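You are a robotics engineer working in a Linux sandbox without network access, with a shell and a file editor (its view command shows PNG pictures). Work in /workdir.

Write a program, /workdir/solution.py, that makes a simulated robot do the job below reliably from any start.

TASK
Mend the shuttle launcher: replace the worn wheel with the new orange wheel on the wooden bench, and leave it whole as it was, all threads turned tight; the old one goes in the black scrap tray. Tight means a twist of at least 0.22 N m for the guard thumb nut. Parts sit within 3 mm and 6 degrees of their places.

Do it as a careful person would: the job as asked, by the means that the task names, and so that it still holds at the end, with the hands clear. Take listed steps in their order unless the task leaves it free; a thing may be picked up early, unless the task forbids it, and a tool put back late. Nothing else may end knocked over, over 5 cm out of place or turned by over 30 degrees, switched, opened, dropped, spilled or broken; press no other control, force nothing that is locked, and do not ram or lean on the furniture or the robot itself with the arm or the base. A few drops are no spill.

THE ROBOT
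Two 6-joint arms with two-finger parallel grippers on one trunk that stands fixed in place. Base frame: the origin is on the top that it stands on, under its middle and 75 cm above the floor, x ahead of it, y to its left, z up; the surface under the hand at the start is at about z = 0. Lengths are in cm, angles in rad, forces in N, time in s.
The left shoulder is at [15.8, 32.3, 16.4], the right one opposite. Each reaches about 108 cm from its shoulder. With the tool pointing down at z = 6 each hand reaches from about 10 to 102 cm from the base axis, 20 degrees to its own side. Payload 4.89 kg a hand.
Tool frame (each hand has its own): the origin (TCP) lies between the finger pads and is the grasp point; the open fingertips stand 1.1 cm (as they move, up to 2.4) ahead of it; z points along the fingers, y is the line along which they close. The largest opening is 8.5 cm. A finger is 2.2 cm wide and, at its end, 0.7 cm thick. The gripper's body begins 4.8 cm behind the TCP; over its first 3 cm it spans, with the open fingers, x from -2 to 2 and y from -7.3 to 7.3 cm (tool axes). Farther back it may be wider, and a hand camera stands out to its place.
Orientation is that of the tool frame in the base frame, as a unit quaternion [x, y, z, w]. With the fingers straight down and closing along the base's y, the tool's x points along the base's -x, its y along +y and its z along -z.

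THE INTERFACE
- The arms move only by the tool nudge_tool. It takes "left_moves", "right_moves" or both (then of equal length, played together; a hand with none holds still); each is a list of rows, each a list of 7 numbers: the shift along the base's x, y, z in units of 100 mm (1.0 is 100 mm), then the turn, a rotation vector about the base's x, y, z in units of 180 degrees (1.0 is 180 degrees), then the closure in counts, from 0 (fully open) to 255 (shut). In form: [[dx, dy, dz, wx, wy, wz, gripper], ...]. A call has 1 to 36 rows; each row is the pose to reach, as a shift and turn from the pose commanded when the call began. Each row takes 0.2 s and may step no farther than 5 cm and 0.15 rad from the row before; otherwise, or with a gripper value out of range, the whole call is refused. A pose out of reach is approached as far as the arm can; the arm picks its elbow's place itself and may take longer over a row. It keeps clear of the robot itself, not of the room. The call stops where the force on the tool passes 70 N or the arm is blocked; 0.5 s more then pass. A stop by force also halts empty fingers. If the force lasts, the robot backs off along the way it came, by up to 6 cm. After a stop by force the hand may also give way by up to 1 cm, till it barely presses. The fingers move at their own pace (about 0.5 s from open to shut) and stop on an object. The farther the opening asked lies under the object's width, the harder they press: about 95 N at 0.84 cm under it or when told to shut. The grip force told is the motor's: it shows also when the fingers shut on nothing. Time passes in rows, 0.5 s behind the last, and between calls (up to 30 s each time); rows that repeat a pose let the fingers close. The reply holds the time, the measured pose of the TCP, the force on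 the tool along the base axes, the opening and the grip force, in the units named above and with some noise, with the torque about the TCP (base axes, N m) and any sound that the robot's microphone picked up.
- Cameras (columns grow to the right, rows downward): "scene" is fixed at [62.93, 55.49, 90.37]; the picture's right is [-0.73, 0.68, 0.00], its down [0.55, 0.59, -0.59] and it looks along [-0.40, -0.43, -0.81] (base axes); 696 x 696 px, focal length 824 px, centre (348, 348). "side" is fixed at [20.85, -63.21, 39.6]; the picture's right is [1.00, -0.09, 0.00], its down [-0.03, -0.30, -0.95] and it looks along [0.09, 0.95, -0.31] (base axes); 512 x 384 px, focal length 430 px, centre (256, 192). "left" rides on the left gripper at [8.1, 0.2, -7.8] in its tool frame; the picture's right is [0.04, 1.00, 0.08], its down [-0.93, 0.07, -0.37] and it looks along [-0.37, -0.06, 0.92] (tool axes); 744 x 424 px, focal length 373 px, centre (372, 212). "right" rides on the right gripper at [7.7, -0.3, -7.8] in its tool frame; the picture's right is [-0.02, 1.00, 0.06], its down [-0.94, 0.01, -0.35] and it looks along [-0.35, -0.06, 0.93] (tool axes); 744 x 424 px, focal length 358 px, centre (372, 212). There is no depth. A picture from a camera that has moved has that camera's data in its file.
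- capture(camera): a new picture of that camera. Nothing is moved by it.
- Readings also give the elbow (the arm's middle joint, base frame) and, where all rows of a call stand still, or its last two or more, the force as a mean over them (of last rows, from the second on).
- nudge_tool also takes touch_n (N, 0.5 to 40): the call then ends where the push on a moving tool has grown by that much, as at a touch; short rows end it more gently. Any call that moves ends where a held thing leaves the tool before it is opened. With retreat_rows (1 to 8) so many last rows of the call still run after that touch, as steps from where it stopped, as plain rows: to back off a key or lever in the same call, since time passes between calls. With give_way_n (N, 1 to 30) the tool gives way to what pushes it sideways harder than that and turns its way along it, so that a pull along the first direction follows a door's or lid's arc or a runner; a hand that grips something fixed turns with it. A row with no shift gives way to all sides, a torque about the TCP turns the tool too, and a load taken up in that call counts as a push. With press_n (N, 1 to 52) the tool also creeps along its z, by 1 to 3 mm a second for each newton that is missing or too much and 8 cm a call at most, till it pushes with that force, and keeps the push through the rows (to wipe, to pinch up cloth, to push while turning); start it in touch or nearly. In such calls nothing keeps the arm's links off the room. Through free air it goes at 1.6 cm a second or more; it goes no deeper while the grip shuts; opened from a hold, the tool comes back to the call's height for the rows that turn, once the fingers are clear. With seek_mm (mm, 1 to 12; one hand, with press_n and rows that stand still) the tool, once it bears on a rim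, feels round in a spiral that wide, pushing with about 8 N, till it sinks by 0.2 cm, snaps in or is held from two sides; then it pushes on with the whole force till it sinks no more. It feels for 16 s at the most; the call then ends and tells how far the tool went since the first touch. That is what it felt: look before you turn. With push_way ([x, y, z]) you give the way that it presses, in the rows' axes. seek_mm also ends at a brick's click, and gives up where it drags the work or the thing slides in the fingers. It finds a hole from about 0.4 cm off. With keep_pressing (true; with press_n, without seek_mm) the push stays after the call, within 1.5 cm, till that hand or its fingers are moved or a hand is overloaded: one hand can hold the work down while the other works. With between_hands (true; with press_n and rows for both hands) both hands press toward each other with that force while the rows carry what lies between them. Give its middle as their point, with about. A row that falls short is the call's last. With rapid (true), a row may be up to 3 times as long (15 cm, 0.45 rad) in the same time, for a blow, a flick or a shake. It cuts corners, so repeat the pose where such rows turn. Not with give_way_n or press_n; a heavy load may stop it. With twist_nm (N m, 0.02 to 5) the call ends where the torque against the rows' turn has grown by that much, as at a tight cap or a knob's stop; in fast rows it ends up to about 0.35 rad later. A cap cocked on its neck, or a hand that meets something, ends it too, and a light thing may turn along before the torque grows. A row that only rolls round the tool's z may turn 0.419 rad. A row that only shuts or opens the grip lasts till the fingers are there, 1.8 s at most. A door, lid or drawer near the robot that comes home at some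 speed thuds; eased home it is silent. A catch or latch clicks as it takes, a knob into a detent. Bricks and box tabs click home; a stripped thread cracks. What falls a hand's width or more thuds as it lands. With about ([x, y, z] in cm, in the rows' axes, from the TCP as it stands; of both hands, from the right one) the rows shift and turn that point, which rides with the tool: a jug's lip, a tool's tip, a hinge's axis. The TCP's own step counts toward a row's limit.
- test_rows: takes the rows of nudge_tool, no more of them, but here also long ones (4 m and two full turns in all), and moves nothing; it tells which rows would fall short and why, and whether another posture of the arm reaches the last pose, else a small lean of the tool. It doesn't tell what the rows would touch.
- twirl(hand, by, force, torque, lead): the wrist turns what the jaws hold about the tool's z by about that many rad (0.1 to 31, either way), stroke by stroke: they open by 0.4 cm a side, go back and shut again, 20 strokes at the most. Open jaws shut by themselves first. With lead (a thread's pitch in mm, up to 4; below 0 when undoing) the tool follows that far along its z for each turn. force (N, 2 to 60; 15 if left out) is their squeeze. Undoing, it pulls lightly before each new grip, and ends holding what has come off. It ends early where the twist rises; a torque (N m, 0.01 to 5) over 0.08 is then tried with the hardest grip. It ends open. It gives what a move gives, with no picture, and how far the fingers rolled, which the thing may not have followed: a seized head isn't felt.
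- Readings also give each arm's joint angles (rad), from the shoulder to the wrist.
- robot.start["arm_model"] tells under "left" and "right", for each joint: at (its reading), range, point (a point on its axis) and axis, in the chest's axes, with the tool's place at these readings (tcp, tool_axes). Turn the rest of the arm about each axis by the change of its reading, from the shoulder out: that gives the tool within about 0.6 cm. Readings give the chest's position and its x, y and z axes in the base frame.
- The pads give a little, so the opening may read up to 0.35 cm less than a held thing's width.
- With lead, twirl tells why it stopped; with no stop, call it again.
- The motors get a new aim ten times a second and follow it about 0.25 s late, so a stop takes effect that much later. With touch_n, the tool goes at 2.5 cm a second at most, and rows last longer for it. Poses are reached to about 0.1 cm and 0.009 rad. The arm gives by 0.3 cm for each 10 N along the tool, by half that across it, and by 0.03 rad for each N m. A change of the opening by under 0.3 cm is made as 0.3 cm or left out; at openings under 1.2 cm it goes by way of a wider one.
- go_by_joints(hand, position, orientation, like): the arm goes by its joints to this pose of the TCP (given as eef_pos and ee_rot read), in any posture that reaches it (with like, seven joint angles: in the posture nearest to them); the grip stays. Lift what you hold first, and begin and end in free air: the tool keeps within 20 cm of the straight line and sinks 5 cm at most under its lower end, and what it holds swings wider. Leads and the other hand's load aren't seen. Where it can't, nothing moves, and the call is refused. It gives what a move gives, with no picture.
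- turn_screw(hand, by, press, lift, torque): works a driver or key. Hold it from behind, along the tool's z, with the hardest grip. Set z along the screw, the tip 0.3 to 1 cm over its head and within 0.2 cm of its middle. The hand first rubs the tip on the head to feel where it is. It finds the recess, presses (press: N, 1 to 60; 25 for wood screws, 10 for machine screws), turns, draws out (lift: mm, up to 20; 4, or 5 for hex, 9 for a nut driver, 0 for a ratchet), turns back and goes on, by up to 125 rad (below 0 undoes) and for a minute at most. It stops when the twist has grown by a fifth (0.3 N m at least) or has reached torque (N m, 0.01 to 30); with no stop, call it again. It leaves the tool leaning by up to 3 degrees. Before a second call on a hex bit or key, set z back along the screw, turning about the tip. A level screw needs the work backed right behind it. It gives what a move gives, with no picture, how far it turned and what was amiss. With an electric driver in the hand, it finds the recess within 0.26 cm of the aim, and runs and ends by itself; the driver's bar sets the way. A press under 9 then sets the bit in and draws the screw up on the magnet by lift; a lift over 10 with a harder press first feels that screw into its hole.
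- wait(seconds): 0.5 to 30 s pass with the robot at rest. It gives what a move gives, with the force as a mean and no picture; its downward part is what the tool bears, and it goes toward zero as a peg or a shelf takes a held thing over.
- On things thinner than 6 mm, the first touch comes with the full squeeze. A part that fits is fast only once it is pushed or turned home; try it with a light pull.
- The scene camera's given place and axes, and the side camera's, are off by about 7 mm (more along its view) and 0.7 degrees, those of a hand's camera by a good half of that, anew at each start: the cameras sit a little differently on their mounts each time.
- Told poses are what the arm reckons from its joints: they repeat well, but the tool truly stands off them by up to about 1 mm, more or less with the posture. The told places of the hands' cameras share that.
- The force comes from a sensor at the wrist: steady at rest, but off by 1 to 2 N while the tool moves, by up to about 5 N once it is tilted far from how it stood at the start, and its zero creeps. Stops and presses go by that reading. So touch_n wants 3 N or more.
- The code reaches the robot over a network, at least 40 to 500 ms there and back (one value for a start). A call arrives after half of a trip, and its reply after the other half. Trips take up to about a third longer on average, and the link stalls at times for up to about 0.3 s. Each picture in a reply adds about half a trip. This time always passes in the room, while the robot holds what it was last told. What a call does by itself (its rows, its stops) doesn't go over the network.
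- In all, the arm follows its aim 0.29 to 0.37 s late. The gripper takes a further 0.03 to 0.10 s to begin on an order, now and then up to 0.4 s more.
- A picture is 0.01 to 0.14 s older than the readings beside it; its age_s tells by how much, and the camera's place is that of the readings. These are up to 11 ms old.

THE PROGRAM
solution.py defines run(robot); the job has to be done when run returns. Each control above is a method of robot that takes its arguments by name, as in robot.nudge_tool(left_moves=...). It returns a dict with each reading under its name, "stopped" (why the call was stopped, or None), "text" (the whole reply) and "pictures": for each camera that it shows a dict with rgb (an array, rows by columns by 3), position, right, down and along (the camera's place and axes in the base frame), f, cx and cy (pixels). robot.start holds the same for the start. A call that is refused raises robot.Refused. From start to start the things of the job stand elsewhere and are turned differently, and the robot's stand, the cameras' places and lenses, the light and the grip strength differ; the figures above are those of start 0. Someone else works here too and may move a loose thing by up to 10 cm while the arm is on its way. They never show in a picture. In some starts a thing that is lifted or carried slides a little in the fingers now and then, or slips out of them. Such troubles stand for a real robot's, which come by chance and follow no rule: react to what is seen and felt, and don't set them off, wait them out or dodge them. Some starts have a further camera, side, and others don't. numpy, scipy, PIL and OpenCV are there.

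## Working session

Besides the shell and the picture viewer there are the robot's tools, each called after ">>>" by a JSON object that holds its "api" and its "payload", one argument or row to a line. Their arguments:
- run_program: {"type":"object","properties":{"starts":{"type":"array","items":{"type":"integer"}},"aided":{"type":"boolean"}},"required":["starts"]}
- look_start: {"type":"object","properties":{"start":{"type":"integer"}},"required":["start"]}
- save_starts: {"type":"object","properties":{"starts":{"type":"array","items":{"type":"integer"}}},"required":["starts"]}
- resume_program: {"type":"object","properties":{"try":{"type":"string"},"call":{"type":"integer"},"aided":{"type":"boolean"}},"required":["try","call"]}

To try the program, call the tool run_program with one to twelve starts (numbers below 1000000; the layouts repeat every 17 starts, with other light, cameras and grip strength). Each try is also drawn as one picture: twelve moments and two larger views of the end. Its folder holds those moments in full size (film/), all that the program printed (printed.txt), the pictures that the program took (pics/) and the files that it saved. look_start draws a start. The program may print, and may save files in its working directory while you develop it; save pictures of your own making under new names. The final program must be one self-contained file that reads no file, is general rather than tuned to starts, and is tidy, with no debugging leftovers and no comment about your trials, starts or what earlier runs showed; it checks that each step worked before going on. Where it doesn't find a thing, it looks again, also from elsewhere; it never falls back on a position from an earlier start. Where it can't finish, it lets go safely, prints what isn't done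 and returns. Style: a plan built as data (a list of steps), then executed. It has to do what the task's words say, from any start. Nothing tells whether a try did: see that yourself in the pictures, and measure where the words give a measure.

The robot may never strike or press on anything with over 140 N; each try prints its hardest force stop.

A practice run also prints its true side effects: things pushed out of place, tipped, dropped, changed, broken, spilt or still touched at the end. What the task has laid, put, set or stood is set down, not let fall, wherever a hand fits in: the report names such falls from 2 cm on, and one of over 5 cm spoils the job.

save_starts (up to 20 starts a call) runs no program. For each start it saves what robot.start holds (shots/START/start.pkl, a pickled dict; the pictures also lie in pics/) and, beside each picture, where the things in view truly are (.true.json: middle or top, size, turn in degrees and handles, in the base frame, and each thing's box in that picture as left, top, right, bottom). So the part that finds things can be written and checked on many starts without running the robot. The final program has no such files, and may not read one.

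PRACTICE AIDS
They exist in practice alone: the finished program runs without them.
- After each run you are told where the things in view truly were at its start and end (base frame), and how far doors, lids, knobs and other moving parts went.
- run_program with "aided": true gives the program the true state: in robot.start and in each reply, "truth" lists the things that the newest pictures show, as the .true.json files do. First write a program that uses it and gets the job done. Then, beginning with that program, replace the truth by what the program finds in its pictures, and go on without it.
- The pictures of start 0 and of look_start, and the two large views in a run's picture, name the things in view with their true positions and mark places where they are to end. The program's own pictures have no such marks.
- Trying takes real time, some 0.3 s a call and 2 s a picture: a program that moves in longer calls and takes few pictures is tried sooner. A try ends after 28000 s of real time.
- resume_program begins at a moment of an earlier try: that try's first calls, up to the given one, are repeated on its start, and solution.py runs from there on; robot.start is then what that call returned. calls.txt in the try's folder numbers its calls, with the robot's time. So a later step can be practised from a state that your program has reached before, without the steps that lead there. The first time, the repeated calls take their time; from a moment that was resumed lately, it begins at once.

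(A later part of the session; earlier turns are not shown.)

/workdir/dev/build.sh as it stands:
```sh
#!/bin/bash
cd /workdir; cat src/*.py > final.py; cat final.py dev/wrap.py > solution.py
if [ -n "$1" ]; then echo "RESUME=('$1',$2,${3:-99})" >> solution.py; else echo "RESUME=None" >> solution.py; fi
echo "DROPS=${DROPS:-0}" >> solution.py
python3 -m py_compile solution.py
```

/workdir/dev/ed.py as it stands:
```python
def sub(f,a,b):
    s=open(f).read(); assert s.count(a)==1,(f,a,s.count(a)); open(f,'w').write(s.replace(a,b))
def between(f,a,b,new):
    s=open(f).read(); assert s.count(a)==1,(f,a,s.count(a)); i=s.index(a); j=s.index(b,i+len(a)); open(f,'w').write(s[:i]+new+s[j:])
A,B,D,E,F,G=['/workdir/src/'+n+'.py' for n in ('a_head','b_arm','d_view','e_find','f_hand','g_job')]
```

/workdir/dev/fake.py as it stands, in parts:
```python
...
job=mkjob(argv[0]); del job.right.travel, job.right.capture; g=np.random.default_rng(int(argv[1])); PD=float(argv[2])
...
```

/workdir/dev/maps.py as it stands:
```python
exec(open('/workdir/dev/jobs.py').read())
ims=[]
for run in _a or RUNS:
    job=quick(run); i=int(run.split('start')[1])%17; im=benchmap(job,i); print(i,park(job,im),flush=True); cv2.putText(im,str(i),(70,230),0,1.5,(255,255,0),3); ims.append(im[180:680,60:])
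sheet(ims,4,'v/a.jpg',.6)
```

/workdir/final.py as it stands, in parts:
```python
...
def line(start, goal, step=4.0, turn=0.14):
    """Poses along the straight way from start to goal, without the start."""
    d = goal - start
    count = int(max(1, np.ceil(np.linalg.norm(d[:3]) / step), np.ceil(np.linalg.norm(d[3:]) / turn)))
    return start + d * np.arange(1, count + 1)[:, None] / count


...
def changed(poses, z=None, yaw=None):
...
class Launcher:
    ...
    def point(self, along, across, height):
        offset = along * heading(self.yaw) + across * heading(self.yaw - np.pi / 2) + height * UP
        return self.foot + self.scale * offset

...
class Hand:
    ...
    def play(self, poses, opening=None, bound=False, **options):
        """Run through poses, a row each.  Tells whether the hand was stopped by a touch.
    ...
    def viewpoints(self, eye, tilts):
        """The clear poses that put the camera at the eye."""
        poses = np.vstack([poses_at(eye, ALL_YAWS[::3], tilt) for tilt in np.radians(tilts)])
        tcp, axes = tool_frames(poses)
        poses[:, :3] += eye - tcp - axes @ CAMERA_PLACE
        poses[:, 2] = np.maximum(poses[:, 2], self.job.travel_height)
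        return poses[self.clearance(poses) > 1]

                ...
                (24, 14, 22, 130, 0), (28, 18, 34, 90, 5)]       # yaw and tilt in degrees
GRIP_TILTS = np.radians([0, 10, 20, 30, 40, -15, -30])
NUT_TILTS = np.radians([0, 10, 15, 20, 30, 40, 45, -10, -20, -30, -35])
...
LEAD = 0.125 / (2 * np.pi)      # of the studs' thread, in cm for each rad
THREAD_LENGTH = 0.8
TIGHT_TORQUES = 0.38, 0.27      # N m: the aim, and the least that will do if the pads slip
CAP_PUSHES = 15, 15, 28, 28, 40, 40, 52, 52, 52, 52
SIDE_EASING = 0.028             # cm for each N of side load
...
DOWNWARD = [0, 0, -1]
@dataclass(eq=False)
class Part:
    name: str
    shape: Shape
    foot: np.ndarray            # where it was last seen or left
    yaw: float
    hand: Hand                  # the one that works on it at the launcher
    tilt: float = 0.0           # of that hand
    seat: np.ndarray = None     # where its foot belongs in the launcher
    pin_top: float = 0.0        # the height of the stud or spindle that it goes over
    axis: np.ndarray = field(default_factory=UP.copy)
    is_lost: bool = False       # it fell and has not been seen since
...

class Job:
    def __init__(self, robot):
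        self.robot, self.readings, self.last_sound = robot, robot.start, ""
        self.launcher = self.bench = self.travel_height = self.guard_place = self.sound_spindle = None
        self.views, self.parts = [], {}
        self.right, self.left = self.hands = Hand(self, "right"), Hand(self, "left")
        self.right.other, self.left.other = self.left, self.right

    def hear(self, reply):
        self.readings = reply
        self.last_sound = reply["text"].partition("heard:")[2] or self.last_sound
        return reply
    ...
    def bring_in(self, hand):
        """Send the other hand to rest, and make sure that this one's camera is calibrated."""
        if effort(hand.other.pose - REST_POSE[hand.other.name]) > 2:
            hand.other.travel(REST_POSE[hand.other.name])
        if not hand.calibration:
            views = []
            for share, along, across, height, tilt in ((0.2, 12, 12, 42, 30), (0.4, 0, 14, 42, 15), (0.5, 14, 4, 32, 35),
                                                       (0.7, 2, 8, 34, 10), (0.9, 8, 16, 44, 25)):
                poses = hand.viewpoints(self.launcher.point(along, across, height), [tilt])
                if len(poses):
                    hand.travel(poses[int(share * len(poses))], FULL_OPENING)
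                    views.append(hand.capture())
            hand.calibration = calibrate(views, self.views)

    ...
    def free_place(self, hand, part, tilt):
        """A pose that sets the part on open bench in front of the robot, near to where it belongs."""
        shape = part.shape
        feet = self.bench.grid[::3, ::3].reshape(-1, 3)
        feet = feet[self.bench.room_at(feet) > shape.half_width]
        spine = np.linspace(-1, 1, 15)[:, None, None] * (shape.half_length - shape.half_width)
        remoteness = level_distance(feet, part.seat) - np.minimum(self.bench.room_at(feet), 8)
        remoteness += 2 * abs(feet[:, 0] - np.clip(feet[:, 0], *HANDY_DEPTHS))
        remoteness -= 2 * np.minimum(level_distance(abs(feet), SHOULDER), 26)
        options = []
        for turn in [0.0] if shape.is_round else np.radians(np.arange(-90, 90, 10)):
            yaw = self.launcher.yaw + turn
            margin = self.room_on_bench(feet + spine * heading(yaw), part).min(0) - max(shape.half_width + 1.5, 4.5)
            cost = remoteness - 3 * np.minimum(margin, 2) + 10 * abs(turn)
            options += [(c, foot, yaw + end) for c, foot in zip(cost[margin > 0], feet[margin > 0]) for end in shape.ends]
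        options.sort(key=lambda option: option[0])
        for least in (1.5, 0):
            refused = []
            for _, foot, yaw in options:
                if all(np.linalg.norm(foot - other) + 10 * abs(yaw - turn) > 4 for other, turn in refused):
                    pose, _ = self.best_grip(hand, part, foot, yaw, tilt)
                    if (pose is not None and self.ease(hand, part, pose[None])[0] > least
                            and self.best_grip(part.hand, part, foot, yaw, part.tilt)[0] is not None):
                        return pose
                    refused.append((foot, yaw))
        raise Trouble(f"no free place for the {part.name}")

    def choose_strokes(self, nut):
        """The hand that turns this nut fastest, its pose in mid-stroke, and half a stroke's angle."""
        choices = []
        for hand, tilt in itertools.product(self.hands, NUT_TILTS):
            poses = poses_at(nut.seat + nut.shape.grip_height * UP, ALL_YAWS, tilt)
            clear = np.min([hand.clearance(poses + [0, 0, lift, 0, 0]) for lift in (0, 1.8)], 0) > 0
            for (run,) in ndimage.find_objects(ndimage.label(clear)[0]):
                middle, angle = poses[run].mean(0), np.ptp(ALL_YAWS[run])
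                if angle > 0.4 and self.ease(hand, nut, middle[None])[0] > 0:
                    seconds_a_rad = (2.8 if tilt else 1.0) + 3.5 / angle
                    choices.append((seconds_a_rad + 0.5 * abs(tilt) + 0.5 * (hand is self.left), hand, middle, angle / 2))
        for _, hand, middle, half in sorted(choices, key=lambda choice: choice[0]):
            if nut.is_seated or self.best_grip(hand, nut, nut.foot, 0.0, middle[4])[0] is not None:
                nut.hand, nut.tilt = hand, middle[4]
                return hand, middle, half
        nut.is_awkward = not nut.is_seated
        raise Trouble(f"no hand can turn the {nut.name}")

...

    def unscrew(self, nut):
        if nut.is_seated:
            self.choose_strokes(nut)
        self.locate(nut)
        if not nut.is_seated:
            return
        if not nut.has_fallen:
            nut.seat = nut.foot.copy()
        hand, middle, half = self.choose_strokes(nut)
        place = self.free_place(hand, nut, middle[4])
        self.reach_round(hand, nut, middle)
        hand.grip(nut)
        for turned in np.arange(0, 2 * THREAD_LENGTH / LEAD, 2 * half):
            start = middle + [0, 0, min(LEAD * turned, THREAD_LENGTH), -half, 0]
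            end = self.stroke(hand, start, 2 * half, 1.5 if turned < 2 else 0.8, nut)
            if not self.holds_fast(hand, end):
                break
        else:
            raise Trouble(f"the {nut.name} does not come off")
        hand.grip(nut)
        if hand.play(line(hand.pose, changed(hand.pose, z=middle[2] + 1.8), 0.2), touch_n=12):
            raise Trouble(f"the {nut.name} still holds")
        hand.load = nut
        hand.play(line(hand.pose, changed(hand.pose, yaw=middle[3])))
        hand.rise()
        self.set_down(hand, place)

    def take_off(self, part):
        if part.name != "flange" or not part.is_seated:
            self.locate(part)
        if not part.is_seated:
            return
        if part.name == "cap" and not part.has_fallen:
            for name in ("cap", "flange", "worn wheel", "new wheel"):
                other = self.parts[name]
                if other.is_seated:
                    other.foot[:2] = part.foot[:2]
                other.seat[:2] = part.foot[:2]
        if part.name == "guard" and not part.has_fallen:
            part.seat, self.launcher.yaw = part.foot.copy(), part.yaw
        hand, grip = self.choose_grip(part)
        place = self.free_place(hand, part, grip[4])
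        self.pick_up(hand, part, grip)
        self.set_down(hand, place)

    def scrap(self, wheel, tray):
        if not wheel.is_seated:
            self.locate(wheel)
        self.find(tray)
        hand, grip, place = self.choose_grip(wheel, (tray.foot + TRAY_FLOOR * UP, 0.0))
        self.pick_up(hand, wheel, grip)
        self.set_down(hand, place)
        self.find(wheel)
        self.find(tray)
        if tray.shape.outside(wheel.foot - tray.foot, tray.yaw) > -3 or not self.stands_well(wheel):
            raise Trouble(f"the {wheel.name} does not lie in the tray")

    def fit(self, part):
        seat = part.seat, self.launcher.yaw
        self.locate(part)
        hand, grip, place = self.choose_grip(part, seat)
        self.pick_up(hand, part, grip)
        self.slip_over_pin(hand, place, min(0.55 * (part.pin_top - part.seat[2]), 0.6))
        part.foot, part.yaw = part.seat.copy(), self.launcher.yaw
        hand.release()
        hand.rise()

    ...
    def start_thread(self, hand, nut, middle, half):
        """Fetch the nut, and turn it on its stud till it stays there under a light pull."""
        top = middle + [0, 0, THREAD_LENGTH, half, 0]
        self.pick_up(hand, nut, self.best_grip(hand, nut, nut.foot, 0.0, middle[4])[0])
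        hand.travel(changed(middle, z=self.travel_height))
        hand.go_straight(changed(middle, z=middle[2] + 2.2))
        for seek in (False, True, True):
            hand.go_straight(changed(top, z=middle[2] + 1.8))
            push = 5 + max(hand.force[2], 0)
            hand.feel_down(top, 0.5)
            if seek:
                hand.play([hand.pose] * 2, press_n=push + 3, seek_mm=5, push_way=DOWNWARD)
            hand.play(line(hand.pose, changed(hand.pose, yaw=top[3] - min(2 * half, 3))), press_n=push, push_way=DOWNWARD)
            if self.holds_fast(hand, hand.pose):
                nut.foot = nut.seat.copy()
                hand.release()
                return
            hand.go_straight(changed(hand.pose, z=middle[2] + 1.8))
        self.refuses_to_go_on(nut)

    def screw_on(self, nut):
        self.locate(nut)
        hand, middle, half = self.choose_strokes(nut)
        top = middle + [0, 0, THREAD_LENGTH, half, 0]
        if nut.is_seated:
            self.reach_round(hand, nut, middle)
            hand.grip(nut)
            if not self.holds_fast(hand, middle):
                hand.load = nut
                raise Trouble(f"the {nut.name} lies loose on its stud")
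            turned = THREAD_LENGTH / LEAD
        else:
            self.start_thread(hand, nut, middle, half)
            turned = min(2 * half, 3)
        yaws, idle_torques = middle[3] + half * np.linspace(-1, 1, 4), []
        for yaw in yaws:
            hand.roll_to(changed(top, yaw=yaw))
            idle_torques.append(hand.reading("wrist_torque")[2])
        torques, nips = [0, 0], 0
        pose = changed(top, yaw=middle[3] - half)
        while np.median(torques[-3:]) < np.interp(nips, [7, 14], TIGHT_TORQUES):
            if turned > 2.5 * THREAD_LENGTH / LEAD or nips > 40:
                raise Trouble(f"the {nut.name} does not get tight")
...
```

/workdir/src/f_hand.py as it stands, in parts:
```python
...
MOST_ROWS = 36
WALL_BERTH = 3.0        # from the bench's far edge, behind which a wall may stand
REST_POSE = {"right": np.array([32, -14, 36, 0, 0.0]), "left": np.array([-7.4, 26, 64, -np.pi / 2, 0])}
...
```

```bash
cd /workdir; sed -i 's/WALL_BERTH = 3.0 /WALL_BERTH = 4.0 /' src/f_hand.py; cat dev/fake.py; DROPS=0 dev/build.sh; (time python3 dev/maps.py) 2>&1 | tail -22
```

```text
# offline smoke test: python3 dev/fake.py rundir seed   (ideal arm, drawn pictures, random drops)
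import sys; argv=sys.argv[1:]; sys.argv=sys.argv[:1]; __name__='x'
exec(open('/workdir/dev/t9.py').read())
job=mkjob(argv[0]); del job.right.travel, job.right.capture; g=np.random.default_rng(int(argv[1])); PD=float(argv[2])
W={n:dict(s=p.shape,foot=p.foot.copy(),R=Rotation.from_rotvec([0,0,p.yaw]).as_matrix()) for n,p in job.parts.items()}
RGB=dict(black=(50,50,50),yellow=(200,170,30),red=(190,50,45),steel=(170,170,170),orange=(220,110,40))
M=Rotation.from_matrix(np.array([[0,-.935,-.36],[1,0,-.06],[.06,-.36,.93]])).as_matrix()
class Fake:
    Refused=KeyboardInterrupt; r={}; held=None; clock=0; turn=0
    def set(s,h,tcp,R,w):
        hand=getattr(job,h); yaw=s.r.get(h+'yaw',hand.pose[3]); yaw+=wrap(np.arctan2(-R[0,1],R[1,1])-yaw)
        s.r.update({h+'yaw':yaw,h+'_eef_pos':tcp,h+'_ee_rot':Rotation.from_matrix(R).as_quat(),h+'_gripper_width':w,h+'_finger_force':60,h+'_contact_force':[0,0,0],h+'_wrist_torque':[0,0,.5*(w<3.3 and s.turn>20)],h+'_joint angles':[SIDE[h]*yaw,0,0,0,0,0,0]})
    def nudge_tool(s,**k):
        h='right' if 'right_moves' in k else 'left'; hand=getattr(job,h); rows=np.array(k[h+'_moves']); assert len(rows)<=36; s.clock+=.2*len(rows)+.7; s.turn+=1
        assert np.linalg.norm(np.diff(np.vstack([np.zeros(3),rows[:,:3]]),axis=0),axis=1).max()<=.5
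        import traceback; who=[f.name for f in traceback.extract_stack()]
        for row in rows:
            tcp=hand.aim[0]+10*row[:3]; R=(Rotation.from_rotvec(np.pi*row[3:6])*hand.aim[1]).as_matrix(); w=8.5*(1-row[6]/255)
            if 'holds_fast' in who and 'unscrew' not in who and len(rows)==3: tcp=tcp-.4*UP
            P=W.get(NAME)
            if P and w<P['s'].grip_width and 'press_home' not in who:
                w=P['s'].grip_width
                if s.held is None: s.held=(R.T@(P['foot']-tcp),R.T@P['R'])
                if hand.load: P['foot'],P['R']=tcp+R@s.held[0],R@s.held[1]
                else: s.held=(R.T@(P['foot']-tcp),R.T@P['R'])
            else:
                if s.held and 'set_down' in who:
                    sh=P['s']; a=P['R'][:,2]; m=job.bench.under(P['foot']+a*sh.rim_middle)
                    if abs(a[2])>.6: P['R']=Rotation.from_rotvec([0,0,np.arctan2(P['R'][1,0],P['R'][0,0])]).as_matrix(); P['foot']=m
                    else: P['R']=Rotation.from_euler('yz',[np.pi/2,np.arctan2(a[1],a[0])]).as_matrix(); P['foot']=m+sh.half_width*UP-P['R'][:,2]*sh.rim_middle
                    if 'put_right' in who: print('   put right',h,a)
                s.held=None
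            s.set(h,tcp,R,w)
        if hand.load and 'travel' in who and g.random()<PD*(.05 if 'put_right' in who else 1):
            sh=P['s']; lean=g.choice([0,np.pi/2,.5]) if sh.is_small else g.choice([0,.3])
            while 1:
                f=job.bench.under(tcp+g.normal(size=3)*9)
                if job.bench.room_at(f)>3: break
            P['R']=Rotation.from_euler('yz',[lean,g.random()*6.3]).as_matrix(); P['foot']=f+UP*sh.half_length*np.sin(lean); s.held=None; s.set(h,tcp,R,0); print('  DROP',NAME,f,lean)
        return dict(s.r,text='heard: snap',stopped=None)
    def capture(s,camera):
        R=Rotation.from_quat(s.r[camera+'_ee_rot']).as_matrix(); A=R@M; eye=s.r[camera+'_eef_pos']+R@[7.9,0,-7.8]; im=np.full((424,744,3),(160,124,86),np.uint8); s.pics+=1
        for P in sorted(W.values(),key=lambda P:P['foot'][2]-(P['s']==TRAY)):
            sh=P['s']; rim=sh.outline(0.)[0]
            for sc,col,z0 in ([(1.36,(110,85,65),0)] if sh.rim_foot==sh.rim_top else [])+[(1,RGB[sh.colour],sh.rim_foot)]:
                l=(P['foot']+np.vstack([sc*rim+z*UP for z in (z0,sh.rim_top)])@P['R'].T-eye)@A
                if l[:,2].min()>1: cv2.fillConvexPoly(im,cv2.convexHull(np.int32(16*(l[:,:2]/l[:,2:]*360+[371.5,211.5]))),col,shift=4)
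        return dict(pictures={camera:dict(rgb=im,position=eye,right=A[:,0],down=A[:,1],along=A[:,2],f=360,cx=372,cy=212)})
f=job.robot=Fake(); f.pics=0
for h in job.hands: f.set(h.name,*tool_frames(h.pose),8.5); h.calibration=(np.zeros(6),np.zeros(2))
job.readings=dict(f.r)
for h in job.hands: h.take_measured()
for step in PLAN[2:]:
    NAME=step[1] if len(step)>1 else None; f.turn=0; t=time.time(); ok=carry_out(job,step)
    if PD or not ok: print(describe(step),ok,round(f.clock),f.pics,round(time.time()-t),NAME and (W[NAME]['foot']-job.parts[NAME].foot,W[NAME]['R'][2,2].round(2)))
    if not ok: print(job.left.pose, job.right.pose, job.left.load and job.left.clearance([job.left.pose],job.left.load), job.left.clearance([job.left.pose])); break
    if NAME: W[NAME]['foot']=job.parts[NAME].foot.copy(); W[NAME]['R']=Rotation.from_rotvec([0,0,job.parts[NAME].yaw]).as_matrix()
print(argv[0],'END',ok,round(f.clock),f.pics)
0 ri:r0/340(34,-12) le:r0/335(41,33) gu:r0(42,10) ca:r0(12,16) fl:r0(16,22) scrap:r0 new:r0
1 ri:r0/335(30,22) le:l30/105(40,63) gu:r10(38,21) ca:r20(11,16) fl:r20(18,12) scrap:l30 new:r20
2 ri:r0/335(34,14) le:r-30/100(12,16) gu:r0(41,33) ca:r0(41,12) fl:r0(18,15) scrap:l30 new:r0
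3 ri:r0/335(28,16) le:l0/335(41,56) gu:r0(41,34) ca:r20(18,18) fl:r20(11,16) scrap:l30 new:r20
4 ri:r0/335(18,20) le:l0/335(46,64) gu:r20(44,42) ca:r30(42,20) fl:r30(11,16) scrap:l10 new:r30
5 ri:r0/340(35,20) le:r-35/75(12,-2) gu:r0(30,12) ca:r10(36,27) fl:r10(16,8) scrap:l40 new:r10
6 ri:r0/335(36,0) le:r0/335(10,20) gu:r0(41,-21) ca:r0(36,8) fl:r0(11,14) scrap:r0 new:r10
7 ri:r0/335(40,16) le:l0/335(42,60) gu:r10(14,14) ca:r0(22,20) fl:r0(40,9) scrap:l20 new:r0
8 ri:r0/340(24,8) le:r-10/140(38,9) gu:r0(41,32) ca:r0(12,10) fl:r0(17,4) scrap:l30 new:r0
9 ri:r0/335(26,16) le:l45/70(16,16) gu:r20(36,45) ca:r0(35,18) fl:r0(36,24) scrap:l40 new:r10
10 ri:r0/335(23,9) le:r-10/145(40,16) gu:r0(12,14) ca:r0(40,36) fl:r0(40,28) scrap:l30 new:r0
11 ri:r0/340(34,10) le:r-35/65(41,8) gu:r0(11,14) ca:r0(38,2) fl:r0(46,2) scrap:l40 new:r0
12 ri:r0/335(12,-10) le:r0/340(8,21) gu:r0(46,-18) ca:r0(41,-24) fl:r0(0,26) scrap:r10 new:r10
13 ri:r0/335(11,16) le:r-20/105(11,24) gu:r0(26,2) ca:r0(38,36) fl:r0(36,30) scrap:l30 new:r0
14 ri:r0/340(23,21) le:r-35/55(36,12) gu:r40(28,14) ca:r0(8,24) fl:r0(41,8) scrap:l20 new:r0
15 ri:r0/335(14,16) le:l0/335(41,54) gu:r0(14,-9) ca:r0(34,3) fl:r0(16,24) scrap:l20 new:r0
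16 ri:r0/340(38,-3) le:r0/335(12,16) gu:r0(40,-14) ca:r0(26,-14) fl:r0(14,24) scrap:r10 new:r0

real	2m33.767s
user	2m31.907s
sys	0m2.052s
```

```bash
cd /workdir; python3 - <<'E'
import sys; sys.path.insert(0,'dev')
from ed import *
sub(G,'''GRIP_TILTS = np''','''CALIBRATION_EYES = [((12, 12, 42), 30, 0.2), ((0, 14, 42), 15, 0.4), ((14, 4, 32), 35, 0.5), ((2, 8, 34), 10, 0.7),
                    ((8, 16, 44), 25, 0.9)]      # place over the launcher, tilt, and how far through the clear yaws
GRIP_TILTS = np''')
between(G,'''            for share, along, across, height, tilt in''','''                if len(poses):''','''            for eye, tilt, share in CALIBRATION_EYES:
                poses = hand.viewpoints(self.launcher.point(*eye), [tilt])
''')
sub(G,'''            options += [(c, foot, yaw + end) for c, foot in zip(cost[margin > 0], feet[margin > 0]) for end in shape.ends]
''','''            options += [(cost[k], feet[k], yaw + end) for k in np.flatnonzero(margin > 0) for end in shape.ends]
''')
sub(G,'''                    choices.append((seconds_a_rad + 0.5 * abs(tilt) + 0.5 * (hand is self.left), hand, middle, angle / 2))
''','''                    cost = seconds_a_rad + 0.5 * abs(tilt) + 0.5 * (hand is self.left)
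                    choices.append((cost, hand, middle, angle / 2))
''')
sub(G,'''            hand.play(line(hand.pose, changed(hand.pose, yaw=top[3] - min(2 * half, 3))), press_n=push, push_way=DOWNWARD)
''','''            first_turn = line(hand.pose, changed(hand.pose, yaw=top[3] - min(2 * half, FIRST_TURN)))
            hand.play(first_turn, press_n=push, push_way=DOWNWARD)
''')
sub(G,'''            turned = min(2 * half, 3)
''','''            turned = min(2 * half, FIRST_TURN)
''')
sub(G,'''THREAD_LENGTH = 0.8
''','''THREAD_LENGTH = 0.8
FIRST_TURN = 3.0                # that catches the thread
''')
sub(G,'''    def unscrew(self, nut):
''','''    def unscrew(self, nut):
        """Turn the nut till it yields to a light pull, and set it aside."""
''')
sub(G,'''    def take_off(self, part):
''','''    def take_off(self, part):
        """Lift the part off the launcher, noting exactly where it sat, and set it aside."""
''')
sub(G,'''    def scrap(self, wheel, tray):
''','''    def scrap(self, wheel, tray):
        """Set the wheel down in the tray, and see that it lies there."""
''')
sub(G,'''    def fit(self, part):
''','''    def fit(self, part):
        """Fetch the part and lower it till it is felt to stand on its seat."""
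''')
sub(G,'''    def screw_on(self, nut):
''','''    def screw_on(self, nut):
        """Run the nut down its stud, then nip it up till the wrist feels that it is tight."""
''')
sub(G,'''class Job:
''','''class Job:
    """What is known of the bench and the parts, and the steps that work on them."""

''')
sub(G,'''class Part:
''','''class Part:
    """A loose thing of the job."""
''')
E
DROPS=0 dev/build.sh; awk 'length>120{print FILENAME": "FNR}' final.py; python3 -m pyflakes final.py 2>&1 | head; (python3 dev/fake.py runs/025_start4 1 0 & python3 dev/fake.py runs/025_start31 1 0; wait; python3 dev/fake.py runs/025_start12 2 0.15 & python3 dev/fake.py runs/023_start26 1 0; wait) 2>&1 | cut -c1-200 | tail -40
```

```text
python3.13: No module named pyflakes
runs/025_start4 END True 476 13
runs/025_start31 END True 446 13
runs/023_start26 END True 438 13
unscrew right nut True 40 1 1 (array([ 0., -0.,  0.]), np.float64(1.0))
unscrew left nut True 83 2 1 (array([-0., -0.,  0.]), np.float64(1.0))
take off guard True 114 3 1 (array([ 0.02, -0.02,  0.  ]), np.float64(1.0))
  DROP cap [ 51.3  -26.93  -0.02] 1.5707963267948966
take off cap: the cap slipped out of the fingers
   put right right [ 0.33 -0.07 -0.94]
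take off cap True 198 19 7 (array([ 0., -0., -0.]), np.float64(1.0))
take off flange True 223 19 1 (array([ 0., -0.,  0.]), np.float64(1.0))
scrap worn wheel True 255 22 1 (array([ 0. , -0. , -0.4]), np.float64(1.0))
fit new wheel True 285 23 1 (array([ 0. , -0. , -0.5]), np.float64(1.0))
fit flange True 308 24 1 (array([ 0.  , -0.01,  0.3 ]), np.float64(1.0))
fit cap True 350 29 2 (array([-0.01,  0.  , -0.5 ]), np.float64(1.0))
press home cap True 360 29 0 (array([0., 0., 0.]), np.float64(1.0))
fit guard True 388 30 1 (array([-0. , -0. , -0.5]), np.float64(1.0))
screw on right nut True 453 31 1 (array([ 0. , -0. ,  0.3]), np.float64(1.0))
screw on left nut True 518 32 1 (array([0. , 0. , 0.3]), np.float64(1.0))
stand clear True 522 32 0 None
runs/025_start12 END True 522 32
```

```bash
cd /workdir; DROPS=0 dev/build.sh; tail -2 solution.py; rm -rf bak/src4; cp -r src bak/src4; cat dev/sum.py dev/tq.py
```

```text
RESUME=None
DROPS=0
import sys,glob,re
for d in sorted(glob.glob(f'/workdir/runs/{sys.argv[1]}*'),key=lambda d:int(d.split('start')[1])):
    L=open(d+'/log.txt').read().split('\n'); print('#',d.split('/')[-1],'layout',int(d.split('start')[1])%17,L[-2][:40],'seeks',sum('seek_mm' in l for l in L),'notseen',sum('NOT SEEN' in l for l in L))
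    for k,l in enumerate(L):
        if 'left the tool' in l or 'thud' in l or 'crack' in l or 'REFUSED' in l or 'blocked' in l or 'out of reach' in l or re.search(r'  SEEN .* shift (-?[1-9]|\S+,-?[1-9])',l) and 'tray' not in l: print('   ',re.sub(r' F=.*? w=',' w=',l)[:220])
import sys,glob,re
for d in sorted(glob.glob(f'/workdir/runs/{sys.argv[1]}*'),key=lambda d:int(d.split('start')[1])):
    s=open(d+'/log.txt').read(); o=[]
    for sec in s.split('=== '):
        L=sec.split('\n')
        if sec.startswith('unscrew'): o.append('un%d'%sum('holds_fast' in l and 'n=3' in l for l in L))
        if sec.startswith('press'): o.append('snap'+str([re.search(r'F=\S+,(\S+)',l)[1] for l in L if 'snap' in l and 'F=' in l]))
        if sec.startswith('screw on'):
            c=[l for l in L if 'Tz=' in l]; r=[k for k,l in enumerate(c) if 'release' in l]
            if r: o.append(c[-1].split()[2]+re.search(r'a=\S+,(\S+)',c[-1])[1]+' '+' '.join(re.search(r'Tz=(\S+)',l)[1]+'/'+re.search(r'w=\S+/(\d+)',l)[1] for l in c[r[-1]-4:r[-1]+1]))
    print(d.split('start')[1],' | '.join(o))
```

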